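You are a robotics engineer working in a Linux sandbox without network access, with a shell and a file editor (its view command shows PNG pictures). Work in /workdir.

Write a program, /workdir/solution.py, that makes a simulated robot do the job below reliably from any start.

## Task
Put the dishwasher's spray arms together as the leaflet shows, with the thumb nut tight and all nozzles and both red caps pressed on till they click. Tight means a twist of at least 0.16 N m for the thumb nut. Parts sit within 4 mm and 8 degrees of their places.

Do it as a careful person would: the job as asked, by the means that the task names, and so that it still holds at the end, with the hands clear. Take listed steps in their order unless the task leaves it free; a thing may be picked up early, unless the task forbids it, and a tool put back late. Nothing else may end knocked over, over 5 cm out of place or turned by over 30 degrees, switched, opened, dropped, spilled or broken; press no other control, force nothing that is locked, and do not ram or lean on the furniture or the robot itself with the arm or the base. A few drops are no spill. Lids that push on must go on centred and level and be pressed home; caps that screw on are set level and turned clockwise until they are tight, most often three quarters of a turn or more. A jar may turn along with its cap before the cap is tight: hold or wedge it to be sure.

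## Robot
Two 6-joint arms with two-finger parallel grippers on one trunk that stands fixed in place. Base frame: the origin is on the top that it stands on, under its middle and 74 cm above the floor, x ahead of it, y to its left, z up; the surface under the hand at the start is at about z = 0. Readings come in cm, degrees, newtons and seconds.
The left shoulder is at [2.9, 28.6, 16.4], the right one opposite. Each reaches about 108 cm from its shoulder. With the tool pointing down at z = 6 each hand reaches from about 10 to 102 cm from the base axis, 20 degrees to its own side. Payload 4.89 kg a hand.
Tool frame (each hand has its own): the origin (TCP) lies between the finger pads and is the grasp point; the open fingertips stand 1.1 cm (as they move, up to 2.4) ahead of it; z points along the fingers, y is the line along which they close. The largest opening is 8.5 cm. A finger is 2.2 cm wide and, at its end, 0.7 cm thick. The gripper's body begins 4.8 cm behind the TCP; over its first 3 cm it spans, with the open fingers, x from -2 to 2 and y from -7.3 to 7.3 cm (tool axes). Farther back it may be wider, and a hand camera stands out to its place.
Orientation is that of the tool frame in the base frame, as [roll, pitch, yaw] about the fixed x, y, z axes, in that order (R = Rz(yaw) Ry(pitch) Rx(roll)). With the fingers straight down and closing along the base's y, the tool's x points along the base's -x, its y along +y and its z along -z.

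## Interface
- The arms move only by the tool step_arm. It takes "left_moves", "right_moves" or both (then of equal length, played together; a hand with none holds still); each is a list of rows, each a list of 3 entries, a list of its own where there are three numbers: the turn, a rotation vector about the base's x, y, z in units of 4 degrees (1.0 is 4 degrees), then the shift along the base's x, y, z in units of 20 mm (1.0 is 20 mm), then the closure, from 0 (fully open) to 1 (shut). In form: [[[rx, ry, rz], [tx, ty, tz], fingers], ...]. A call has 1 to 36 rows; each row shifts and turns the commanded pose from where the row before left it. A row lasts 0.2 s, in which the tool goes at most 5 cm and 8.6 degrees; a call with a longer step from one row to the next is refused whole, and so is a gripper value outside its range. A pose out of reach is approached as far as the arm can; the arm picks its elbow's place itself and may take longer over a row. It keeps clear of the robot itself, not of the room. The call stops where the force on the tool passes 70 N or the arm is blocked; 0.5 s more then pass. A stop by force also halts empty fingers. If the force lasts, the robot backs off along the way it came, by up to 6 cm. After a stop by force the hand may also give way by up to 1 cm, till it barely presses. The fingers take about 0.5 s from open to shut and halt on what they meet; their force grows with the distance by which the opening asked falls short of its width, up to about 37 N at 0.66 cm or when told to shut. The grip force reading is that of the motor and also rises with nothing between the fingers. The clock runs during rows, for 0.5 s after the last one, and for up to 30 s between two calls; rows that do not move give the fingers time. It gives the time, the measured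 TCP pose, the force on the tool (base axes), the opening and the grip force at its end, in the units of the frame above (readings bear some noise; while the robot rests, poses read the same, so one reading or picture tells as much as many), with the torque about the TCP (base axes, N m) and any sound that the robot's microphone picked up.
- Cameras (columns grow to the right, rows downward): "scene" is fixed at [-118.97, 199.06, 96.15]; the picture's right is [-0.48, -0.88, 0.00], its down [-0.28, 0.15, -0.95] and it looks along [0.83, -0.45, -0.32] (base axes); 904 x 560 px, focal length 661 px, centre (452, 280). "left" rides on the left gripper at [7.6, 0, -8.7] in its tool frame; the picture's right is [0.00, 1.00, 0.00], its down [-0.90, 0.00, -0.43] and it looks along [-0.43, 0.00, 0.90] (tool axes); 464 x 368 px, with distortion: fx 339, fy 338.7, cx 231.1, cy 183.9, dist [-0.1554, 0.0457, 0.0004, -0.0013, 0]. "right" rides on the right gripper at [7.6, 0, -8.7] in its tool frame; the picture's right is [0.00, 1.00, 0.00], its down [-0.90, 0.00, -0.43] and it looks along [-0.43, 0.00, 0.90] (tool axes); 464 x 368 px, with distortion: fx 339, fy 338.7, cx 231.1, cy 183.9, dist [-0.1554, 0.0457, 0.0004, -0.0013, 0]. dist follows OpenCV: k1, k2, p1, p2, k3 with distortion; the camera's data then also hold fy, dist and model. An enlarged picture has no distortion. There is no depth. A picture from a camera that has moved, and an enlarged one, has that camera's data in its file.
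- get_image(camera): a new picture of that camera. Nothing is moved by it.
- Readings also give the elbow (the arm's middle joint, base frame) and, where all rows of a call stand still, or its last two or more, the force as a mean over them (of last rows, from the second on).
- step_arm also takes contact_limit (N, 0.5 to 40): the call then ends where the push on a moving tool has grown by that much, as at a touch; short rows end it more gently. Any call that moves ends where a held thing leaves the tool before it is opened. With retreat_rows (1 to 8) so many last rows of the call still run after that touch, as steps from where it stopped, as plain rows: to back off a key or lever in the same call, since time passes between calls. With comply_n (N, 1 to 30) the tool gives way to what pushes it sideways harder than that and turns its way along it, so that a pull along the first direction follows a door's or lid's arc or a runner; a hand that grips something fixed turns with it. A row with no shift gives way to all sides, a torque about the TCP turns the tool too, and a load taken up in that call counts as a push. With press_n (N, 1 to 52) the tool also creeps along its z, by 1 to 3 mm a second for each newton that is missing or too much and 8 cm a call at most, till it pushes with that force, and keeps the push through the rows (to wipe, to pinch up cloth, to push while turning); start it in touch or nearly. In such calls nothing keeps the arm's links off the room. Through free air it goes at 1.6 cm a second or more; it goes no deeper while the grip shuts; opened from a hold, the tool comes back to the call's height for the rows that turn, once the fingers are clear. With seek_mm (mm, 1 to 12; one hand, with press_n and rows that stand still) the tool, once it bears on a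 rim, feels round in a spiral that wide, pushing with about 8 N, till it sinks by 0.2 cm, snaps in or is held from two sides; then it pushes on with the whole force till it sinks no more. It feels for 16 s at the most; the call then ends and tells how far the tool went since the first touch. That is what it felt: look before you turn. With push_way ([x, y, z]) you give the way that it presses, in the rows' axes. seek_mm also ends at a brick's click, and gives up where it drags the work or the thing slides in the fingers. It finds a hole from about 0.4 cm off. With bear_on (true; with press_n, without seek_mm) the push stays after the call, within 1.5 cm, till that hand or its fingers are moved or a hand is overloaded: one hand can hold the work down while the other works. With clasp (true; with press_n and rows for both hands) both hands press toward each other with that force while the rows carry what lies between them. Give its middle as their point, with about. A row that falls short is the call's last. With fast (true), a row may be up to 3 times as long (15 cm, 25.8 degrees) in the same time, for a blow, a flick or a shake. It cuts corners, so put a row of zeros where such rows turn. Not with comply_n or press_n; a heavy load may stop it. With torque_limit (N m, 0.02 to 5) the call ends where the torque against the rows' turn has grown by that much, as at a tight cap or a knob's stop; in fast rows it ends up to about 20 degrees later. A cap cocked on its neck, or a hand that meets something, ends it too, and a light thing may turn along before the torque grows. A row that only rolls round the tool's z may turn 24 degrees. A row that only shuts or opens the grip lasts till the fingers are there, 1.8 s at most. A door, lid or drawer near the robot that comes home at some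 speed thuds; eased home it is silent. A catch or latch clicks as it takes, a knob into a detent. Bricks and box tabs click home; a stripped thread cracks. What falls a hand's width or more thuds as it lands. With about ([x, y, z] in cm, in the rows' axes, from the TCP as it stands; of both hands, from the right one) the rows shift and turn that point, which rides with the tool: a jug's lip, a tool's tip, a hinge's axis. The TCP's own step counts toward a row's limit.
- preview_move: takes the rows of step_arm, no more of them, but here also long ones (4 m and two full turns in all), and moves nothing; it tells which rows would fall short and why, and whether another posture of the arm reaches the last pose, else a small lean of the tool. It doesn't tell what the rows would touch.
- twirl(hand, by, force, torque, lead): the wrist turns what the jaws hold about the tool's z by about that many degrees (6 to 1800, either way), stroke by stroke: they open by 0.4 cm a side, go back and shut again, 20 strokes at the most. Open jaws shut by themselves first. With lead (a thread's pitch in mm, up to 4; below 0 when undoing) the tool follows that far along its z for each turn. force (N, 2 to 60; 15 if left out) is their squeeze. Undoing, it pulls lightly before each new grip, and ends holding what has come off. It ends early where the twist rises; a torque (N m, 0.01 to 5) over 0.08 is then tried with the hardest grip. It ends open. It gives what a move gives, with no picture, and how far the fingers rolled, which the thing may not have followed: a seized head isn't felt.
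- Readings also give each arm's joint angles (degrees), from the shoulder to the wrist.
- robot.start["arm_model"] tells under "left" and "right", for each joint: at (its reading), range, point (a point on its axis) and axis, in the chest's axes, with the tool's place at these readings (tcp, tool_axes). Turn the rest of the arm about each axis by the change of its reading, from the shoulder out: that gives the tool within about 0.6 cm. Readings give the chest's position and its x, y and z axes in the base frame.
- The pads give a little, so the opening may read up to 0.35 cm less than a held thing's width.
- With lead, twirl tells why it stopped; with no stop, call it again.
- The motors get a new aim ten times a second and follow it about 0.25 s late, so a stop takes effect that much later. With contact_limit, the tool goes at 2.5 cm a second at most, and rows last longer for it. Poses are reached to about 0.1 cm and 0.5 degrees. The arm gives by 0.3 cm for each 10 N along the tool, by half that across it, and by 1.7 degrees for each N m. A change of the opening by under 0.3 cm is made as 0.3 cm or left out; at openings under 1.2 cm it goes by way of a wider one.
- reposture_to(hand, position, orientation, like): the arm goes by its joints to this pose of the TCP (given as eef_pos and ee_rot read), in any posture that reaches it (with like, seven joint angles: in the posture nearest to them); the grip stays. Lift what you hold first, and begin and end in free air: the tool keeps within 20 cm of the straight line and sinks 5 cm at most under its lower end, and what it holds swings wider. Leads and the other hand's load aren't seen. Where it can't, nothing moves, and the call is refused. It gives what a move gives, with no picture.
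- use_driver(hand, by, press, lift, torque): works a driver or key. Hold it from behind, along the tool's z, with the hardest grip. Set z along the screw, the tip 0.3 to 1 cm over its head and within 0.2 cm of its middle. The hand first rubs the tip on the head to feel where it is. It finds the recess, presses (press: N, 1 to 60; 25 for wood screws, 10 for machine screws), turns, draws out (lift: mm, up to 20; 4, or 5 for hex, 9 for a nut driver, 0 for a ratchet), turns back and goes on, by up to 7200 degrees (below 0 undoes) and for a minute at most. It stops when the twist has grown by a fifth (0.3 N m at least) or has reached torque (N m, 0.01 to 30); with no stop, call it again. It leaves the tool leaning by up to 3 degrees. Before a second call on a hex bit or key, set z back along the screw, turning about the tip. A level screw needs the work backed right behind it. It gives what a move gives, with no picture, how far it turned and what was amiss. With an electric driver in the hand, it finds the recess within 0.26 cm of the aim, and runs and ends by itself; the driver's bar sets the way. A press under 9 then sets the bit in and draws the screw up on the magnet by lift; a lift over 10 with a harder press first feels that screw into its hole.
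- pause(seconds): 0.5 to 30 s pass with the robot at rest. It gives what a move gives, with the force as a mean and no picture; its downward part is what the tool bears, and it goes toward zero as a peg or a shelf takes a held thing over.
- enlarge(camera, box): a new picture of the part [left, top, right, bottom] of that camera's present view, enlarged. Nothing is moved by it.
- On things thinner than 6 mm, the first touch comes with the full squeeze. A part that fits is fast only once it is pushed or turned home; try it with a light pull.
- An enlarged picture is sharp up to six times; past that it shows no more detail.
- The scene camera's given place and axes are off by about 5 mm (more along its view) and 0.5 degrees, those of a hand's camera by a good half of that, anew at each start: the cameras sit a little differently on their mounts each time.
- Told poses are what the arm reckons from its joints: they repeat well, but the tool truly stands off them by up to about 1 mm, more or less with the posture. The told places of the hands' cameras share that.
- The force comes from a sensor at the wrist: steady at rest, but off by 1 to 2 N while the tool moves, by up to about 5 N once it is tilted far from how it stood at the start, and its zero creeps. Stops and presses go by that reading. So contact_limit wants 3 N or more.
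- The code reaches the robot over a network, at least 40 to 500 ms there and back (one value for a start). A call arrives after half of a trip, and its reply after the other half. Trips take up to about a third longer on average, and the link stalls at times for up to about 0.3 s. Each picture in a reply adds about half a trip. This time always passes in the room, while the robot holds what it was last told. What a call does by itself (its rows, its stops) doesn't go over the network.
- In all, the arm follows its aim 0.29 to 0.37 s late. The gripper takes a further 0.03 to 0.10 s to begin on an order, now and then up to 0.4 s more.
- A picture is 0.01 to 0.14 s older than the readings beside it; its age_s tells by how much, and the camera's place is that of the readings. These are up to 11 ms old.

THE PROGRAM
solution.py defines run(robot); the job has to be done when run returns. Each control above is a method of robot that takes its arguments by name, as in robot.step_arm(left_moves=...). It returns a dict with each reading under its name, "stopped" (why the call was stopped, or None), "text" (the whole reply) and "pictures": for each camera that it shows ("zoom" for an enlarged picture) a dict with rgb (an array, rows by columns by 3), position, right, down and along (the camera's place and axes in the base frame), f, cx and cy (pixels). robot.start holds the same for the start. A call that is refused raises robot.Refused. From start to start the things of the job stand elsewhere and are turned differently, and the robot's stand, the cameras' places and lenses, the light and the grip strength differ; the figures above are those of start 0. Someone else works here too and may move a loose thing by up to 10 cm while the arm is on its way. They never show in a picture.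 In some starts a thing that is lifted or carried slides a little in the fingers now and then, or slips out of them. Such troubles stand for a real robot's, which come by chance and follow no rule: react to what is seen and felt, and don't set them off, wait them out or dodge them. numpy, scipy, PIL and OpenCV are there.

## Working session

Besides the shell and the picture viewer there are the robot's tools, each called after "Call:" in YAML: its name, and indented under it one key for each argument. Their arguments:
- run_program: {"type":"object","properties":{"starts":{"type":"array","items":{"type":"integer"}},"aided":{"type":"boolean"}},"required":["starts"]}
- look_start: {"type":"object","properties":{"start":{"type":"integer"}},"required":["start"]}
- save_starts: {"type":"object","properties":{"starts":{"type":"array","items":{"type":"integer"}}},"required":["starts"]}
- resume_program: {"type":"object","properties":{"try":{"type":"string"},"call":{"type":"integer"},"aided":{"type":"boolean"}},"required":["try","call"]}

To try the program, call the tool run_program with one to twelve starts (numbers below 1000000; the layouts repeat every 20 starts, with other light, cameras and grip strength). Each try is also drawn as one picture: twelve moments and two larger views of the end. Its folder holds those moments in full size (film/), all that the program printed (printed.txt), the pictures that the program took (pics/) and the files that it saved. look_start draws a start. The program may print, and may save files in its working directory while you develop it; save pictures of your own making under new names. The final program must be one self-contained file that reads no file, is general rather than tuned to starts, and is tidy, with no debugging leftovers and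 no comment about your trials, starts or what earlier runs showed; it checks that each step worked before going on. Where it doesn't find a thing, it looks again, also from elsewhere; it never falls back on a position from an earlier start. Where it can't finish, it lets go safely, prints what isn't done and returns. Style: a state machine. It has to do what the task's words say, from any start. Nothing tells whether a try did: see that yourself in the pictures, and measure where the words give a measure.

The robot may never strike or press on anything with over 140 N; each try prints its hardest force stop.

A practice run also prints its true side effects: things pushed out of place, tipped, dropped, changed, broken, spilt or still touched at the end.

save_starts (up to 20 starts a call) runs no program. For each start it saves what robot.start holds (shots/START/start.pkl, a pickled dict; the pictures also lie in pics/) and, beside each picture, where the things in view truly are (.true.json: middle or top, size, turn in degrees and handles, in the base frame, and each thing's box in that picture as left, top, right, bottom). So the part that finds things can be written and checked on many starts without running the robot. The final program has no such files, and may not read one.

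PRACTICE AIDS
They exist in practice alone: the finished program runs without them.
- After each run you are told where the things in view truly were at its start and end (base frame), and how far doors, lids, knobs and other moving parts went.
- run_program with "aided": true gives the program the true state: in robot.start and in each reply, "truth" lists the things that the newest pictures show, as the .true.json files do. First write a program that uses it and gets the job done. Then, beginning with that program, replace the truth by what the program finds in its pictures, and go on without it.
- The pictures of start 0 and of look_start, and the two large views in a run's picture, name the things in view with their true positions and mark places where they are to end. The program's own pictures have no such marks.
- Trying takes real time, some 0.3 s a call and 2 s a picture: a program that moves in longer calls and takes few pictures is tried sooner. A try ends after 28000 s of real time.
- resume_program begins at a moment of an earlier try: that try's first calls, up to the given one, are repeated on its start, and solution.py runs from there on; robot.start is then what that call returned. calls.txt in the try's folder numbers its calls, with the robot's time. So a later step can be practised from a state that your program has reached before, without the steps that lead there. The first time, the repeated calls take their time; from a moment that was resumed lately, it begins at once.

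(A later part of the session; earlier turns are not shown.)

```bash
cd /workdir && cat src/1_shapes.py
```

```text
"""Put the dishwasher's spray arms together as the leaflet shows.

The leaflet's order is: filter screen, bearing ring, wash arm and rinse arm onto the spindle,
then the thumb nut, two red caps and six nozzles. Parts are found by fitting their edges in the
hand cameras' pictures. Lengths are in cm, angles in degrees and forces in N, in the base frame.
"""
import copy
import itertools
import re
from dataclasses import dataclass
from enum import Enum, auto

import cv2
import numpy as np
from scipy.optimize import least_squares
from scipy.spatial.transform import Rotation

UP = np.array([0.0, 0.0, 1.0])


# ---------------------------------------------------------------------------------- poses

def turn(axis, degrees):
    return Rotation.from_euler(axis, degrees, degrees=True).as_matrix()


def from_rotvec(degrees):
    return Rotation.from_rotvec(degrees, degrees=True).as_matrix()


def to_rotvec(matrix):
    return Rotation.from_matrix(matrix).as_rotvec(degrees=True)


def heading(degrees):
    return turn("z", degrees)[:, 0]


def bearing(vector):
    return float(np.degrees(np.arctan2(vector[1], vector[0])))


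def wrap(degrees, period=360.0):
    return (degrees + period / 2) % period - period / 2


def unit(vectors):
    return vectors / np.maximum(np.linalg.norm(vectors, axis=-1, keepdims=True), 1e-9)


def span(a, b):
    """Level distance between two points."""
    return float(np.hypot(a[0] - b[0], a[1] - b[1]))


class Pose:
    """A place p and a turn R; poses compose with @."""

    def __init__(self, p=(0, 0, 0), R=None):
        self.p = np.array(p, float)
        self.R = np.eye(3) if R is None else np.array(R, float)

    def __matmul__(self, other):
        return Pose(self.apply(other.p), self.R @ other.R)

    def inverse(self):
        return Pose(-self.R.T @ self.p, self.R.T)

    def apply(self, points):
        return np.asarray(points, float) @ self.R.T + self.p

    def undo(self, points):
        return (np.asarray(points, float) - self.p) @ self.R

    def shifted(self, by):
        return Pose(self.p + by, self.R)

    def at_height(self, z):
        return Pose([self.p[0], self.p[1], z], self.R)

    def turned(self, R, about):
        return Pose(about + R @ (self.p - about), R @ self.R)

    @property
    def yaw(self):
        return bearing(self.R[:, 0])

    @property
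    def tilt(self):
        return float(np.degrees(np.arccos(np.clip(self.R[2, 2], -1, 1))))


# --------------------------------------------------------------------------------- solids

def line_edge(a, b, spacing):
    count = max(1, int(round(np.linalg.norm(b - a) / spacing)))
    points = a + np.outer((np.arange(count) + 0.5) / count, b - a)
    return points, np.tile(unit(b - a), (count, 1))


def circle_edge(r, z, spacing):
    count = max(10, int(2 * np.pi * r / spacing))
    angle = np.arange(count) * 2 * np.pi / count
    cos, sin = np.cos(angle), np.sin(angle)
    return np.c_[r * cos, r * sin, np.full(count, z)], np.c_[-sin, cos, np.zeros(count)]


class Turned:
    """A solid of revolution about its z: its outline and its bore as (r, z), bottom to top."""

    def __init__(self, outline, bore=(), pose=None):
        self.outline = np.array(outline, float)
        self.bore = np.array(bore, float).reshape(-1, 2)
        self.pose = pose or Pose()
        self.middle = UP * self.outline[[0, -1], 1].mean()
        self.reach = np.linalg.norm(self.outline - [0, self.middle[2]], axis=1).max()

    def holds(self, points, margin):
        r, z = np.hypot(points[..., 0], points[..., 1]), points[..., 2]
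        radii, heights = self.outline.T
        inside = (z > heights[0] + margin) & (z < heights[-1] - margin)
        inside &= r < np.minimum(np.interp(z + margin, heights, radii),
                                 np.interp(z - margin, heights, radii)) - margin
        if len(self.bore):
            inside &= r > np.interp(z, self.bore[:, 1], self.bore[:, 0]) + margin
        return inside

    def edges(self, eye, spacing):
        found = [circle_edge(r, z, spacing) for r, z in np.vstack([self.outline, self.bore])]
        reach, toward = max(np.hypot(eye[0], eye[1]), 1e-6), np.arctan2(eye[1], eye[0])
        for (r0, z0), (r1, z1) in zip(self.outline, self.outline[1:]):
            if z1 - z0 < 0.3:
                continue
            cos = (r0 + (eye[2] - z0) * (r1 - r0) / (z1 - z0)) / reach
            if abs(cos) < 1:
                for angle in (toward - np.arccos(cos), toward + np.arccos(cos)):
                    out = np.array([np.cos(angle), np.sin(angle), 0])
                    found.append(line_edge(r0 * out + z0 * UP, r1 * out + z1 * UP, spacing))
        return found


class Prism:
    """A convex outline, counter-clockwise in its xy, drawn out from z0 to z1."""

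    def __init__(self, outline, z0, z1, pose=None, sharp=True):
        self.outline = np.array(outline, float)
        self.z0, self.z1, self.sharp = z0, z1, sharp
        self.pose = pose or Pose()
        sides = np.roll(self.outline, -1, axis=0) - self.outline
        self.normals = unit(np.c_[sides[:, 1], -sides[:, 0]])
        self.limits = np.sum(self.normals * self.outline, axis=1)
        self.middle = np.r_[self.outline.mean(axis=0), (z0 + z1) / 2]
        self.reach = np.hypot(np.linalg.norm(self.outline - self.middle[:2], axis=1).max(), (z1 - z0) / 2)

    def holds(self, points, margin):
        inside = (points[..., 2] > self.z0 + margin) & (points[..., 2] < self.z1 - margin)
        inside[inside] = np.all(points[inside][:, :2] @ self.normals.T < self.limits - margin, axis=1)
        return inside

    def edges(self, eye, spacing):
        found = []
        for a, b in zip(self.outline, np.roll(self.outline, -1, axis=0)):
            found += [line_edge(np.r_[a, z], np.r_[b, z], spacing) for z in (self.z0, self.z1)]
            if self.sharp:
                found.append(line_edge(np.r_[a, self.z0], np.r_[a, self.z1], spacing))
        return found


class Mark:
    """A circle that shows on a part but hides nothing."""

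    def __init__(self, r, at):
        self.r, self.pose = r, Pose(at)
        self.middle, self.reach = np.zeros(3), 0.0

    def holds(self, points, margin):
        return np.zeros(points.shape[:-1], bool)

    def edges(self, eye, spacing):
        return [circle_edge(self.r, 0, spacing)]


def box(x0, x1, y0, y1, z0, z1):
    return Prism([(x0, y0), (x1, y0), (x1, y1), (x0, y1)], z0, z1)


# ---------------------------------------------------------------------------------- parts

@dataclass(eq=False)
class Kind:
    """A kind of part. Its frame lies in the middle of its underside, x along an arm."""
    name: str
    solids: list
    radius: float
    height: float
    circles: tuple = ()       # (r, z) of the circles by which it is spotted from above
    hue: tuple = None         # or the colour by which it is spotted: middle and half width
    spots: int = 5            # how many of the likeliest circles are tried
    match: float = 0.3        # the share of its edges that has to be found
    long: bool = False
    width: float = 0.0        # between the fingers
    grip_z: float = 0.0       # the fingertips' height over its underside
    seat_z: float = 0.0       # its underside's height on the spindle
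    leeway: float = 0.0       # how far above that it may be let go
    peek: tuple = (0, 0)      # how far it is held aside, along the tool's x and y, to show its place
    fixed_z: bool = False     # it stands on the table itself
    stub: "Kind" = None       # an arm's kind of stub
    stubs: tuple = ()         # and where they stand on one half of it
    hold_at: float = 0.0      # where an arm is held while its other half is pressed
    hold_z: float = 0.0
    hold_width: float = 0.0


HALVES = (Pose(), Pose(R=turn("z", 180)))


WASH_STUB = Kind(
    "stub", [Turned([(0.595, -0.08), (0.595, 0.76), (0.5, 0.86)]), Mark(0.38, [0, 0, 0.86])], 0.6, 0.86, match=0.4)
RINSE_STUB = Kind(
    "stub", [Turned([(0.645, -0.4), (0.645, 0), (0.36, 0.001), (0.36, 0.69), (0.255, 0.8)])], 0.65, 0.8, match=0.4)
WASH_STUBS = (Pose([12.22, 0, 1.8]),)
RINSE_STUBS = tuple(Pose([r, 0, 1.7]) for r in (5.0, 8.77, 12.54))


def solids_at(kind, pose):
    """A kind's solids, moved to a pose."""
    solids = [copy.copy(solid) for solid in kind.solids]
    for solid in solids:
        solid.pose = pose @ solid.pose
    return solids


def wash_arm_solids():
    solids = [Turned([(1.99, 0), (1.99, 1.8)], [(0.66, 0), (0.66, 1.7), (0.75, 1.8)])]
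    blade = [(1.4, -1.365), (13.5, -1.185), (13.98, -0.7), (13.98, 0.7), (13.5, 1.185), (1.4, 1.365)]
    lug = [(1.68, 1.8), (2.6, 1.8), (2.6, 2.62), (1.92, 2.62), (1.68, 2.38)]
    for half in HALVES:
        solids += [Prism(blade, 0.08, 1.7, half, sharp=False), Prism(lug, -1.08, 1.08, half @ Pose(R=turn("x", 90)))]
        solids += [solid for stub in WASH_STUBS for solid in solids_at(WASH_STUB, half @ stub)]
    return solids


def rinse_arm_solids():
    solids = [box(-1.58, 1.58, -1.58, 1.58, 0, 1.6), Mark(0.7, [0, 0, 1.6])]
    for half in HALVES:
        solids.append(Turned([(0.77, 1.58), (0.77, 14.0), (0.57, 14.2)], pose=half @ Pose([0, 0, 0.8], turn("y", 90))))
        solids += [solid for stub in RINSE_STUBS for solid in solids_at(RINSE_STUB, half @ stub)]
    return solids


FOOT = Kind(
    "spindle foot",
    [Turned([(5.98, 0), (5.98, 1.2)]), Turned([(1.6, 1.2), (1.6, 2.85), (1.45, 3.0)]),
     Turned([(0.59, 3.0), (0.59, 7.42), (0.42, 7.58)]), Turned([(0.4, 7.58), (0.4, 8.92), (0.27, 9.1)])],
    6.0, 9.1, circles=((6, 1.2), (1.55, 2.9)), fixed_z=True)
SCREEN = Kind(
    "filter screen",
    [Turned([(5.69, 0), (5.69, 1.4)], [(5.38, 0.12), (5.38, 1.4)]),
     Turned([(2.1, 0.25), (2.1, 1.33)], [(1.675, 0.25), (1.675, 1.2), (1.76, 1.33)])],
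    5.7, 1.4, circles=((5.55, 1.4), (2.05, 1.2), (1.65, 1.2)), match=0.38,
    width=4.1, grip_z=0.42, seat_z=1.2, leeway=0.9, peek=(5, 5.5))
RING = Kind(
    "bearing ring", [Turned([(1.5, 0), (1.5, 1.0)], [(0.655, 0), (0.655, 0.9), (0.755, 1.0)])],
    1.5, 1.0, circles=((1.5, 1.0), (0.7, 1.0)), match=0.6,
    width=2.93, grip_z=0.18, seat_z=3.0, leeway=1.0, peek=(3, 0))
WASH = Kind(
    "wash arm", wash_arm_solids(), 14.0, 2.65, circles=((0.65, 1.8), (1.95, 1.8)), match=0.42, long=True,
    width=3.9, grip_z=0.3, seat_z=4.0, leeway=1.0, peek=(3, 5),
    stub=WASH_STUB, stubs=WASH_STUBS, hold_at=9.3, hold_z=0.3, hold_width=2.5)
RINSE = Kind(
    "rinse arm", rinse_arm_solids(), 14.2, 2.5, circles=((0.68, 1.6),), spots=10, match=0.25, long=True,
    width=3.2, grip_z=0.6, seat_z=5.8, leeway=0.55, peek=(3, 5),
    stub=RINSE_STUB, stubs=RINSE_STUBS, hold_at=10.65, hold_z=-0.1, hold_width=1.54)
NUT = Kind(
    "thumb nut",
    [Turned([(1.5, 0.5), (1.5, 1.5)], [(0.43, 0.5), (0.43, 1.41), (0.51, 1.5)]), Turned([(0.85, 0), (0.85, 0.5)])],
    1.5, 1.5, hue=(42, 14), match=0.5, width=2.9, grip_z=0.5, seat_z=7.5, leeway=1.1, peek=(3, 0))
CAP = Kind(
    "red cap", [Turned([(1.05, 0), (1.05, 1.3), (0.9, 1.45)]), Mark(0.66, [0, 0, 0])],
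    1.05, 1.45, hue=(3, 14), match=0.5, width=2.1, grip_z=0.2, peek=(3, 0))
NOZZLE = Kind(
    "nozzle",
    [Turned([(0.75, 0), (0.75, 1.3), (0.4, 1.7)]), Mark(0.12, [0, 0, 1.7]), Mark(0.44, [0, 0, 0])],
    0.75, 1.7, hue=(218, 25), match=0.35, width=1.5, grip_z=0.2, peek=(3, 0))


@dataclass(eq=False)
class Body:
    """A part at a pose, with the share of its edges that its last fit found."""
    kind: Kind
    pose: Pose
    match: float = 0.0

    @property
    def middle(self):
        return self.pose.apply(UP * self.kind.height / 2)


def joined(parts):
    """One kind made of several, each at a pose; it is spotted as the foot or the screen on it is."""
    solids, circles = [], ()
    for kind, pose in parts:
        solids += solids_at(kind, pose)
        if kind in (FOOT, SCREEN):
            circles = tuple((r, z + pose.p[2]) for r, z in kind.circles)
    long = any(kind.long for kind, _ in parts)
    return Kind("assembly", solids, FOOT.radius, FOOT.height, circles, match=0.25, long=long, fixed_z=True)


def core(body):
    """Points along an arm, or the middle of a round part, and how far it reaches round them."""
    if not body.kind.long:
        return body.middle[None], body.kind.radius
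    return body.pose.apply(np.outer(np.linspace(-13, 13, 27), [1, 0, 0])), 1.0


def overlap(body, other):
    """Whether two bodies would stand well within each other."""
    (points, radius), (other_points, other_radius) = core(body), core(other)
    gaps = np.linalg.norm(points[:, None, :2] - other_points[None, :, :2], axis=2)
    return gaps.min() < 0.7 * (radius + other_radius)


def fingertip(gap):
    """How far the fingertips stand ahead of the TCP at an opening."""
    return 1.1 + np.sqrt(5.715 ** 2 - (gap / 2 - 0.55) ** 2) - np.sqrt(5.715 ** 2 - 3.7 ** 2)


def fingers(tool, gap):
    """The gripper, as a thing that hides others."""
    tip, y = fingertip(gap), gap / 2
    solids = []
    for half in HALVES:
        for block in (box(-1.2, 1.2, y - 0.1, y + 0.85, tip - 4, tip + 0.1),
                      box(-1.1, 1.1, y, y + 2.0, tip - 4, tip - 0.7),
                      box(-2.1, 2.1, y - 0.2, y + 6, tip - 9, tip - 3.2)):
            block.pose = half
            solids.append(block)
    return Body(Kind("fingers", solids, 0, 0), tool)


def has_room(tool, gap, bodies):
    """Whether the gripper can come down to a pose without meeting one of the bodies."""
    points = [(body.pose @ solid.pose).apply(at)
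              for body in bodies if span(body.middle, tool.p) < 24
              for solid in body.kind.solids for at, _ in solid.edges(50 * UP, 0.4)]
    if not points:
        return True
    points = np.vstack([np.vstack(points) - rise * UP for rise in (0, 1.5, 3, 5)])
    return not any(solid.holds((tool @ solid.pose).undo(points), -0.15).any()
                   for solid in fingers(tool, gap).kind.solids)
```

```bash
cd /workdir && cat src/2_vision.py
```

```text
# --------------------------------------------------------------------------------- vision

SIGHT_STEPS = np.r_[np.arange(0.07, 1.2, 0.09), 1.25 * 1.13 ** np.arange(22)]


def grain_field(image, sigma):
    """Gradients, their noise level, and each pixel's edge direction as (cos 2a, sin 2a)."""
    smooth = cv2.GaussianBlur(image, (0, 0), sigma)
    gx = cv2.Sobel(smooth, cv2.CV_32F, 1, 0, scale=1 / 8)
    gy = cv2.Sobel(smooth, cv2.CV_32F, 0, 1, scale=1 / 8)
    xx, yy, xy = (gx * gx).sum(2), (gy * gy).sum(2), (gx * gy).sum(2)
    noise = float(np.clip(2.2 * np.sqrt(np.percentile(xx + yy, 35)), 0.9, 4.0))
    total = xx + yy + noise ** 2
    return gx, gy, noise, np.dstack([(xx - yy) / total, 2 * xy / total])


def lookup(image, pixels):
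    """The image's values at pixels given as an array of rows by columns by 2."""
    pixels = np.ascontiguousarray(pixels, np.float32)
    return cv2.remap(image, pixels, None, cv2.INTER_LINEAR, borderMode=cv2.BORDER_REPLICATE)


class Camera:
    """A picture's camera: as told, and moved on its mount by a shift and a turn."""

    def __init__(self, data, mount=np.zeros(6)):
        axes = np.column_stack([data["right"], data["down"], data["along"]])
        self.told = Pose(data["position"], Rotation.from_matrix(axes).as_matrix())
        self.size = np.array(data["rgb"].shape[1::-1])
        self.focal = np.array([data["f"], data.get("fy", data["f"])], float)
        self.centre = np.array([data["cx"], data["cy"]], float)
        self.dist = np.array(data.get("dist", np.zeros(5)), float)
        self.remount(mount)

    def remount(self, mount):
        self.pose = self.told @ Pose(mount[:3], from_rotvec(mount[3:]))

    def project(self, points):
        local = self.pose.undo(points)
        depth = np.maximum(local[..., 2], 0.5)
        x, y = np.clip(local[..., 0] / depth, -1.2, 1.2), np.clip(local[..., 1] / depth, -1.2, 1.2)
        k1, k2, p1, p2, k3 = self.dist
        r2 = x * x + y * y
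        scale = 1 + r2 * (k1 + r2 * (k2 + r2 * k3))
        bent = np.stack([x * scale + 2 * p1 * x * y + p2 * (r2 + 2 * x * x),
                         y * scale + 2 * p2 * x * y + p1 * (r2 + 2 * y * y)], axis=-1)
        return bent * self.focal + self.centre

    def on_plane(self, pixel, z):
        """The point at height z that a pixel shows."""
        flat = ((np.asarray(pixel, float) - self.centre) / self.focal).reshape(1, 1, 2)
        ray = self.pose.R @ np.r_[cv2.undistortPoints(flat, np.eye(3), self.dist).ravel(), 1]
        return self.pose.p + ray * (z - self.pose.p[2]) / min(ray[2], -1e-3)

    def scale(self, point):
        """Pixels to the cm at a point."""
        return self.focal[0] / max(self.pose.undo(point)[2], 1.0)


class View(Camera):
    """A picture made ready for fitting, with the things that hide parts of it."""

    def __init__(self, data, mount=np.zeros(6), hiding=()):
        super().__init__(data, mount)
        self.rgb = np.asarray(data["rgb"], np.float32)
        self.hiding = list(hiding)
        self.gx, self.gy, self.noise, self.grain = grain_field(self.rgb, 1.0)

    def within(self, pixels, border=3):
        return np.all((pixels > border) & (pixels < self.size - 1 - border), axis=-1)

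    def sees(self, points, bodies):
        """Which points are in the picture and hidden by none of the bodies."""
        seen = self.within(self.project(points))
        for body in list(bodies) + self.hiding:
            for solid in body.kind.solids:
                frame = body.pose @ solid.pose
                start = frame.undo(points)
                toward = unit(frame.undo(self.pose.p) - start)
                near = seen & (np.linalg.norm(np.cross(solid.middle - start, toward), axis=1) < solid.reach)
                path = start[near, None] + toward[near, None] * SIGHT_STEPS[:, None]
                seen[near] = ~solid.holds(path, 0.012).any(axis=1)
        return seen

    def edges(self, body, others=(), spacing_px=3.5):
        """Points on the body's visible edges and the edges' directions, in its own frame."""
        spacing = max(spacing_px / self.scale(body.middle), 0.05)
        points, tangents = [], []
        for solid in body.kind.solids:
            for at, along in solid.edges((body.pose @ solid.pose).undo(self.pose.p), spacing):
                points.append(solid.pose.apply(at))
                tangents.append(along @ solid.pose.R.T)
        points, tangents = np.vstack(points), np.vstack(tangents)
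        placed = body.pose.apply(points)
        seen = self.sees(placed, [body, *others])
        seen &= np.abs(np.sum(unit(placed - self.pose.p) * (tangents @ body.pose.R.T), axis=1)) < 0.97
        return points[seen], tangents[seen]

    def drawn(self, pose, points, tangents):
        """Pixels and edge normals of a body's edge points."""
        pixels = self.project(pose.apply(points))
        along = unit(self.project(pose.apply(points + 0.01 * tangents)) - pixels)
        return pixels, np.stack([-along[..., 1], along[..., 0]], axis=-1)

    def agreement(self, pixels, normals):
        """How well the picture's edges run as the normals say; pixels is tries by points by 2."""
        grain = lookup(self.grain, pixels)
        nx, ny = normals[..., 0], normals[..., 1]
        return (grain[..., 0] * (nx * nx - ny * ny) + grain[..., 1] * 2 * nx * ny) * self.within(pixels)

    def nearest_edges(self, pixels, normals, reach):
        """For each pixel, the offset along its normal to the likeliest edge, and its strength."""
        offsets = np.arange(-reach - 1, reach + 2.0)
        at = pixels[:, None] + normals[:, None] * offsets[:, None]
        gx, gy = lookup(self.gx, at), lookup(self.gy, at)
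        nx, ny = normals[:, 0, None, None], normals[:, 1, None, None]
        across = np.linalg.norm(gx * nx + gy * ny, axis=2)
        along = np.linalg.norm(gy * nx - gx * ny, axis=2)
        before, middle, after = across[:, :-2], across[:, 1:-1], across[:, 2:]
        strength = middle ** 2 / (middle ** 2 + 4 * along[:, 1:-1] ** 2 + self.noise ** 2)
        strength *= (middle >= before) & (middle > after)
        exact = offsets[1:-1] + (after - before) / (2 * np.maximum(2 * middle - before - after, 1e-6))
        nearness = np.exp(-(offsets[1:-1] / (0.9 * reach)) ** 2)
        rows, best = np.arange(len(pixels)), np.argmax(strength * middle ** 0.3 * nearness, axis=1)
        return np.clip(exact[rows, best], -reach, reach), strength[rows, best]


def slide(body, views, reach, others=(), axes=np.eye(3)[:2]):
    """Shift the body along two axes, by up to reach (one or one each), to where it agrees best."""
    reach = np.broadcast_to(reach, 2)
    step = max(1.2 / max(view.scale(body.middle) for view in views), np.sqrt(reach.prod()) / 28)
    ticks = [np.arange(-count, count + 1) * step for count in np.ceil(reach / step)]
    shifts = np.stack(np.meshgrid(*ticks), axis=-1).reshape(-1, 2) @ axes
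    score = -1e-3 * np.linalg.norm(shifts, axis=1)
    for view in views:
        points, tangents = view.edges(body, others)
        if len(points) < 8:
            continue
        every = max(1, len(points) // 300)
        points, tangents = points[::every], tangents[::every]
        normals = view.drawn(body.pose, points, tangents)[1]
        score += view.agreement(view.project(body.pose.apply(points) + shifts[:, None]), normals).sum(axis=1)
    return Body(body.kind, body.pose.shifted(shifts[np.argmax(score)]))


def swivel(body, views, yaws, others=()):
    """Turn the body about the upright through its middle to where its edges agree best."""
    poses = [body.pose.turned(turn("z", yaw), body.middle) for yaw in yaws]
    score = np.zeros(len(poses))
    for first in range(0, len(poses), 15):
        group = poses[first:first + 15]
        for view in views:
            points, tangents = view.edges(Body(body.kind, group[len(group) // 2]), others, spacing_px=6)
            if len(points):
                pixels, normals = map(np.array, zip(*[view.drawn(pose, points, tangents) for pose in group]))
                score[first:first + 15] += view.agreement(pixels, normals).sum(axis=1) / np.sqrt(len(points))
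    return Body(body.kind, poses[np.argmax(score)])


def refine(body, views, doubt, others=(), axes=np.eye(3), reaches=(5, 4, 3, 2, 2), pivot=None):
    """Fit the body's pose to the pictures' edges.

    doubt gives how far it may be off: three shifts along the axes and three turns about them
    (through the pivot, its middle if none is given); zero keeps that freedom fixed.
    """
    doubt = np.array(doubt, float)
    free = np.flatnonzero(doubt)
    pivot = body.middle if pivot is None else pivot

    def posed(change):
        return body.pose.turned(from_rotvec(axes @ change[3:]), pivot).shifted(axes @ change[:3])

    change, match = np.zeros(6), 0.0
    for count, reach in enumerate(reaches):
        pose = posed(change)
        if count % 2 == 0:
            edges = [view.edges(Body(body.kind, pose), others) for view in views]
        slopes, misses, strengths = [], [], []
        for view, (points, tangents) in zip(views, edges):
            if len(points) == 0:
                continue
            pixels, normals = view.drawn(pose, points, tangents)
            miss, strength = view.nearest_edges(pixels, normals, reach)
            moved = [view.project(posed(change + 0.01 * np.eye(6)[k]).apply(points)) for k in free]
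            slopes.append(np.stack([np.sum((m - pixels) * normals, axis=1) / 0.01 for m in moved], axis=1))
            misses.append(miss)
            strengths.append(strength)
        if sum(map(len, misses)) < 12:
            return Body(body.kind, body.pose, 0.0)
        slope, miss, strength = np.vstack(slopes), np.concatenate(misses), np.concatenate(strengths)
        step = np.zeros(len(free))
        for _ in range(4):
            weight = 0.25 * strength ** 2 / (1 + ((miss - slope @ step) / (0.4 * reach)) ** 2)
            step = np.linalg.solve(slope.T @ (slope * weight[:, None]) + np.diag(doubt[free] ** -2),
                                   slope.T @ (weight * miss) - change[free] / doubt[free] ** 2)
        change[free] += step
        match = float(np.mean((np.abs(miss - slope @ step) < 1.3) & (strength > 0.45)))
    return Body(body.kind, posed(change), match)


def level_doubt(kind, z=0.0, tilt=0.0):
    return (1, 1, z, tilt, tilt, 10 if kind.long else 0)


def locate(body, views, reach, others=(), z=0.0, tilt=0.0):
    """Find a body that lies within reach of where it is thought to be."""
    return refine(slide(body, views, reach, others), views, level_doubt(body.kind, z, tilt), others)


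def circle_spots(view, circles, floor, count):
    """The likeliest middles of level circles (r, z) that stand on the floor."""
    cell = max(1.1 / view.scale(view.on_plane(view.size / 2, floor)), 0.06)
    middle = view.on_plane(view.size / 2, floor)
    ticks = np.arange(-230, 231) * cell
    grid = np.stack(np.meshgrid(middle[0] + ticks, middle[1] + ticks), axis=-1)
    score = np.zeros(grid.shape[:2], np.float32)
    for r, z in circles:
        pixels = view.project(np.dstack([grid, np.full(score.shape, floor + z)]))
        seen = view.within(pixels)
        grain = grain_field(lookup(view.rgb, pixels), 1.0)[3] * seen[..., None]
        half = int(r / cell) + 2
        x, y = np.meshgrid(*[np.arange(-half, half + 1.0)] * 2)
        radius = np.maximum(np.hypot(x, y), 1e-6)
        band = np.maximum(1 - np.abs(radius - r / cell) / 1.2, 0)
        for layer, way in enumerate((x * x - y * y, 2 * x * y)):
            score += cv2.filter2D(grain[..., layer].astype(np.float32), -1, band * way / radius ** 2 / band.sum(),
                                  borderType=cv2.BORDER_CONSTANT)
    peaks = np.argwhere((score == cv2.dilate(score, np.ones((13, 13)))) & (score > 0.12 * len(circles)))
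    peaks = sorted(peaks, key=lambda at: -score[tuple(at)])[:count]
    return [np.r_[grid[tuple(at)], floor] for at in peaks]


def colour_mask(view, kind):
    """Where the picture has the part's colour, once its cast is taken out."""
    rgb = cv2.GaussianBlur(view.rgb, (0, 0), 0.8)
    flat = rgb[::4, ::4].reshape(-1, 3)
    pale = flat[(np.ptp(flat, axis=1) < 0.42 * flat.max(axis=1)) & (flat.max(axis=1) > 70) & (flat.max(axis=1) < 245)]
    cast = np.median(pale / pale.mean(axis=1, keepdims=True), axis=0) if len(pale) > 50 else np.ones(3)
    hue, purity, value = cv2.split(cv2.cvtColor((rgb / cast / 255).astype(np.float32), cv2.COLOR_RGB2HSV))
    return (np.abs(wrap(hue - kind.hue[0])) < kind.hue[1]) & (purity > 0.45) & (value > 0.13)


def colour_spots(view, kind, floor):
    """The middles of patches that have the part's colour and about its size."""
    mask = cv2.morphologyEx(colour_mask(view, kind).astype(np.uint8), cv2.MORPH_CLOSE, np.ones((3, 3)))
    _, _, stats, middles = cv2.connectedComponentsWithStats(mask)
    spots = []
    for (_, _, wide, high, area), pixel in zip(stats[1:], middles[1:]):
        spot = view.on_plane(pixel, floor + kind.height / 2)
        size = kind.radius * view.scale(spot)
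        if 0.3 < area / (np.pi * size ** 2) < 3.6 and max(wide, high) < 6 * size:
            spots.append(spot)
    return spots


def distinct(bodies):
    """The bodies by their match, less those that lie where a better one of their kind does."""
    kept = []
    for body in sorted(bodies, key=lambda body: -body.match):
        if all(other.kind is not body.kind or span(other.middle, body.middle) > body.kind.radius for other in kept):
            kept.append(body)
    return kept


def sight(view, kind, floor):
    """The parts of a kind that a picture from above shows, the likeliest first."""
    spots = colour_spots(view, kind, floor) if kind.hue else circle_spots(view, kind.circles, floor, kind.spots)
    bodies = [Body(kind, Pose([spot[0], spot[1], floor])) for spot in spots]
    if kind.long:
        bodies = [swivel(body, [view], np.arange(0, 180, 2)) for body in bodies]
        bodies = [slide(body, [view], (13, 1), axes=body.pose.R.T[:2]) for body in bodies]
        bodies = [swivel(body, [view], np.arange(-7, 8)) for body in bodies]
    bodies = [locate(body, [view], 0.5) for body in bodies]
    return distinct(body for body in bodies if body.match > kind.match)


def calibrate(views, bodies):
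    """How the camera truly sits on its mount, from several views of parts that lie still."""
    mount, mount_doubt = np.zeros(6), np.array([0.3, 0.3, 0.3, 0.4, 0.4, 0.4])
    marks = [np.array([UP * body.kind.height / 2] + [(half @ stub).p for stub in body.kind.stubs[-1:] for half in HALVES])
             for body in bodies]
    places = [body.pose.apply(mark) for body, mark in zip(bodies, marks)]
    starts = np.cumsum([0] + [len(mark) for mark in marks])
    points = np.vstack(places)
    for reach in (1.0, 0.3):
        sightings = []
        for view in views:
            numbers, pixels = [], []
            for body, mark, first in zip(bodies, marks, starts):
                found = locate(body, [view], reach)
                for number, pixel in enumerate(view.project(found.pose.apply(mark)), first):
                    if found.match > body.kind.match and view.within(pixel, 10):
                        numbers.append(number)
                        pixels.append(pixel)
            sightings.append((view, numbers, np.reshape(pixels, (-1, 2))))

        def misses(guess):
            moved = points + np.c_[guess[6:].reshape(-1, 2), np.zeros(len(points))]
            found = [0.3 * guess[:6] / mount_doubt, 0.1 * guess[6:]]
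            for view, numbers, pixels in sightings:
                view.remount(guess[:6])
                found.append((view.project(moved[numbers]) - pixels).ravel())
            return np.concatenate(found)

        mount = least_squares(misses, np.r_[mount, np.zeros(2 * len(points))], loss="cauchy", f_scale=0.7).x[:6]
        for view in views:
            view.remount(mount)
        bodies = [locate(body, views, 0.8) for body in bodies]
    return mount, bodies
```

```bash
cd /workdir && cat runs/018_start62/printed.txt; grep -n "slipped" -B45 -A50 runs/018_start62/log.txt | cut -c1-260 | head -150
```

```text
wash arm: it slipped out of the fingers
wash arm: the foot has moved
wash arm: the foot is nowhere to be seen
Not done: wash arm, rinse arm, thumb nut, red cap, red cap, nozzle, nozzle, nozzle, nozzle, nozzle, nozzle
32-  #27 53.9  l [44.17 35.35 14.05] [-0.1  0.   0.1] F[ 0.4  0.7 -0.3] g4.07  
33-== THREAD_ON filter screen left call 27 t 53.9 cpu 10
34-  #29 58.8  l [32.47 -9.95 14.19] [-0.1 -0.1  0.2] F[ 0.5  0.5 -1.5] g4.07  
35-    fit [30] assembly [ 27.46 -15.28   0.  ] yaw 0.0 tilt 0.0 moved [-0.02  0.01  0.  ] m 0.63 err [-0.04  0.12 -0.05] tilt 0
36-    held [31] filter screen [32.54 -9.91 11.52] tilt 0.1 moved [-0.04  0.03  0.01] err [-0.06  0.09 -0.08] tilt 0
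37-  #32 62.2  l [ 27.44 -15.32  12.78] [-0.1 -0.2 -0.3] F[ 0.6  0.  -0.2] g4.07  
38-  #33 67.2  l [ 27.44 -15.32   4.38] [-0.1 -0.2  0.5] F[ 0.7 -0.4 -0.7] g4.07 {'contact_limit': 8} 
39-  #34 68.5  l [ 27.43 -15.33   4.38] [-0.1 -0.2  0.5] F[ 1.  -0.1 -0.4] g4.07  
40-  #35 69.8  l [ 27.43 -15.33   4.38] [-0.1 -0.2  0.5] F[0.7 0.2 0.2] g5.21  
41-== CHECK filter screen left call 35 t 69.8 cpu 11
42-  #36 72.0  l [ 25.04 -15.26  13.61] [-0.1  0.1  0. ] F[1.1 0.2 0. ] g5.21  
43-    fit [37] placed filter screen [ 27.46 -15.31   1.11] yaw 0.0 tilt 0.0 proud -0.09 m 0.79 err [-0.04  0.09 -0.09] tilt 0
44-!! filter screen: done
45-== PICK bearing ring left call 37 t 72.0 cpu 11
46-  #39 77.2  l [33.25 38.02  6.94] [-0.1  0.2 -0.2] F[0.2 0.4 0.5] g4.47  
47-    fit [40] bearing ring [33.33 38.12  0.36] yaw 0.0 tilt 0.0 moved [ 0.01 -0.01 -0.04] m 0.84 err [-0.07  0.02 -0.04] tilt 0
48-  #41 79.1  l [33.32 38.09  6.11] [-0.1  0.2 -0.2] F[0.3 0.8 0.4] g4.47  
49-  #42 81.6  l [33.35 38.12  2.92] [-0.1 -0.2  0.2] F[-0.1  0.4  0.1] g4.47 {'contact_limit': 8} 
50-  #43 83.5  l [33.34 38.13  2.94] [-0.1 -0.2  0.2] F[-0.1  0.5  0. ] g2.92  
51-  #44 85.8  l [33.3  38.1  14.02] [-0.1 -0.1  0.2] F[-0.2  0.3 -0.5] g2.92  
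52-== THREAD_ON bearing ring left call 44 t 85.8 cpu 11
53-  #46 91.0  l [ 30.41 -15.41  14.22] [-0.1 -0.2  0.3] F[ 0.9  0.2 -0.2] g2.92  
54-    fit [47] assembly [ 27.44 -15.28   0.  ] yaw 0.0 tilt 0.0 moved [ 0.   -0.01  0.  ] m 0.70 err [-0.06  0.12 -0.05] tilt 0
55-    held [48] bearing ring [ 30.4  -15.35  11.62] tilt 0.1 moved [0.   0.05 0.02] err [-0.    0.05 -0.08] tilt 0
56-  #49 94.1  l [ 27.4  -15.35  12.71] [-0.1 -0.2  0.3] F[0.4 0.5 0.4] g2.92  
57-  #50 98.8  l [ 27.45 -15.33   5.52] [-0.1 -0.2  0.3] F[0.2 0.5 1.6] g2.92 {'contact_limit': 8} 
58-  #51 100.1  l [ 27.45 -15.33   5.52] [-0.1 -0.2  0.3] F[0.5 0.7 1.6] g2.92  
59-  #52 101.4  l [ 27.45 -15.33   5.51] [-0.1 -0.2  0.3] F[0.3 0.4 0.7] g3.99  
60-== CHECK bearing ring left call 52 t 101.4 cpu 12
61-  #53 103.3  l [ 24.88 -15.25  13.67] [-0.1  0.   0. ] F[0.7 0.1 0.7] g3.99  
62-    fit [54] placed bearing ring [ 27.42 -15.3    2.9 ] yaw 0.0 tilt 0.0 proud -0.10 m 0.79 err [-0.08  0.1  -0.1 ] tilt 0
63-!! bearing ring: done
64-== PICK wash arm left call 54 t 103.3 cpu 12
65-  #56 108.0  l [36.77 23.59  6.95] [-1.7  0.   0.2] F[0.4 0.6 0.2] g5.40  
66-    fit [57] wash arm [36.91 23.57  0.36] yaw -1.6 tilt 0.0 moved [ 0.02 -0.   -0.04] m 0.77 err [-0.09  0.07 -0.01] tilt 0
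67-  #58 109.8  l [36.86 23.66  6.09] [-1.7  0.   0.2] F[-0.1  0.1  0. ] g5.40  
68-  #59 112.4  l [36.88 23.61  2.92] [-1.7 -0.3 -0.1] F[0.2 0.2 0. ] g5.40 {'contact_limit': 8} 
69-  #60 114.3  l [36.88 23.61  2.93] [-1.7 -0.4 -0.2] F[-0.4  0.5  1.3] g3.89  
70-  #61 116.6  l [36.83 23.62 13.96] [-1.7 -0.3 -0.2] F[-0.1  0.9 -1.3] g3.89  
71-== THREAD_ON wash arm left call 61 t 116.6 cpu 12
72-  #63 120.5  l [ 30.41 -10.27  14.12] [-0.1 -0.4 -0.2] F[ 0.4  0.2 -1. ] g3.84  
73-    fit [64] assembly [ 27.4  -15.22   0.  ] yaw 0.0 tilt 0.0 moved [ 0.02 -0.02  0.  ] m 0.69 err [-0.1   0.18 -0.05] tilt 0
74-    held [65] wash arm [ 30.35 -10.24  11.07] tilt 0.6 moved [0.09 0.04 0.48] err [-0.14  0.06 -0.  ] tilt 0
75-  #66 123.7  l [ 27.45 -15.21  13.12] [ 0.4 -0.7 -0.4] F[-0.3 -0.1 -0.7] g3.84  
76-  #67 127.5  l [ 27.44 -15.27   8.18] [ 0.3 -1.1 -0.1] F[-0.6 -0.6  1.6] g1.15 {'contact_limit': 8} ['stopped in row 15 (left hand): the held thing left the tool; the commanded pose is now the measured one']
77:!! wash arm: it slipped out of the fingers
78-== CHECK wash arm left call 67 t 127.5 cpu 12
79-  #68 129.2  l [ 24.94 -15.2   13.5 ] [ 0.4  0.1 -0.1] F[  0.3   0.3 -12.3] g1.15  
80-!! wash arm: the foot has moved
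81-== FIND_FOOT wash arm left call 69 t 129.2 cpu 12
82-  #70 134.4  l [34.93 41.95 23.9 ] [ 0.3  0.1 -0. ] F[  0.3   0.3 -12.7] g1.15  
83-  #71 137.6  r [ 33.55 -15.3   32.85] [-0.2 25.5 -0. ] F[-0.1 -1.2  0.3] g8.53  
84-  #73 139.9  r [ 23.17 -18.11  32.78] [-0.2 25.4  0.2] F[ 0.5 -0.6  0.4] g8.53  
85-  #75 142.9  r [38.18 -2.04 32.82] [-0.2 25.5  0.1] F[-0.2 -1.5  0.3] g8.53  
86-  #77 146.5  r [ 39.14 -37.06  32.85] [-0.  25.5  0. ] F[ 0.  -0.3  0.5] g8.53  
87-  #79 150.4  l [23.29 17.91 32.9 ] [ 0.3 25.   0.2] F[ -0.5   0.5 -13.2] g1.15  
88-  #81 154.5  l [34.97 41.94 23.94] [ 0.1  0.  -0.1] F[  0.4   0.5 -11.9] g1.15  
89-  #82 156.6  r [ 55.12 -44.11  32.86] [-0.  25.5  0. ] F[-0.3 -0.7  0.3] g8.53  
90-  #84 159.9  r [ 33.14 -58.04  32.87] [-0.  25.4 -0. ] F[ 0.8 -0.5  0.3] g8.53  
91-  #86 163.1  l [39.39 36.89 32.95] [ 0.2 25.2  0.2] F[ -0.2   0.5 -13.4] g1.15  
92-  #88 166.0  l [55.32 37.87 32.91] [ 0.  25.4 -0.2] F[ -0.7  -0.3 -12.5] g1.15  
93-  #90 170.2  l [31.33 54.   33.01] [ 0.  25.4 -0.2] F[ -1.1   0.  -13.4] g1.15  
94-!! wash arm: the foot is nowhere to be seen
95-== FINISH wash arm left call 91 t 170.2 cpu 16
96-!! Not done: wash arm, rinse arm, thumb nut, red cap, red cap, nozzle, nozzle, nozzle, nozzle, nozzle, nozzle
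```

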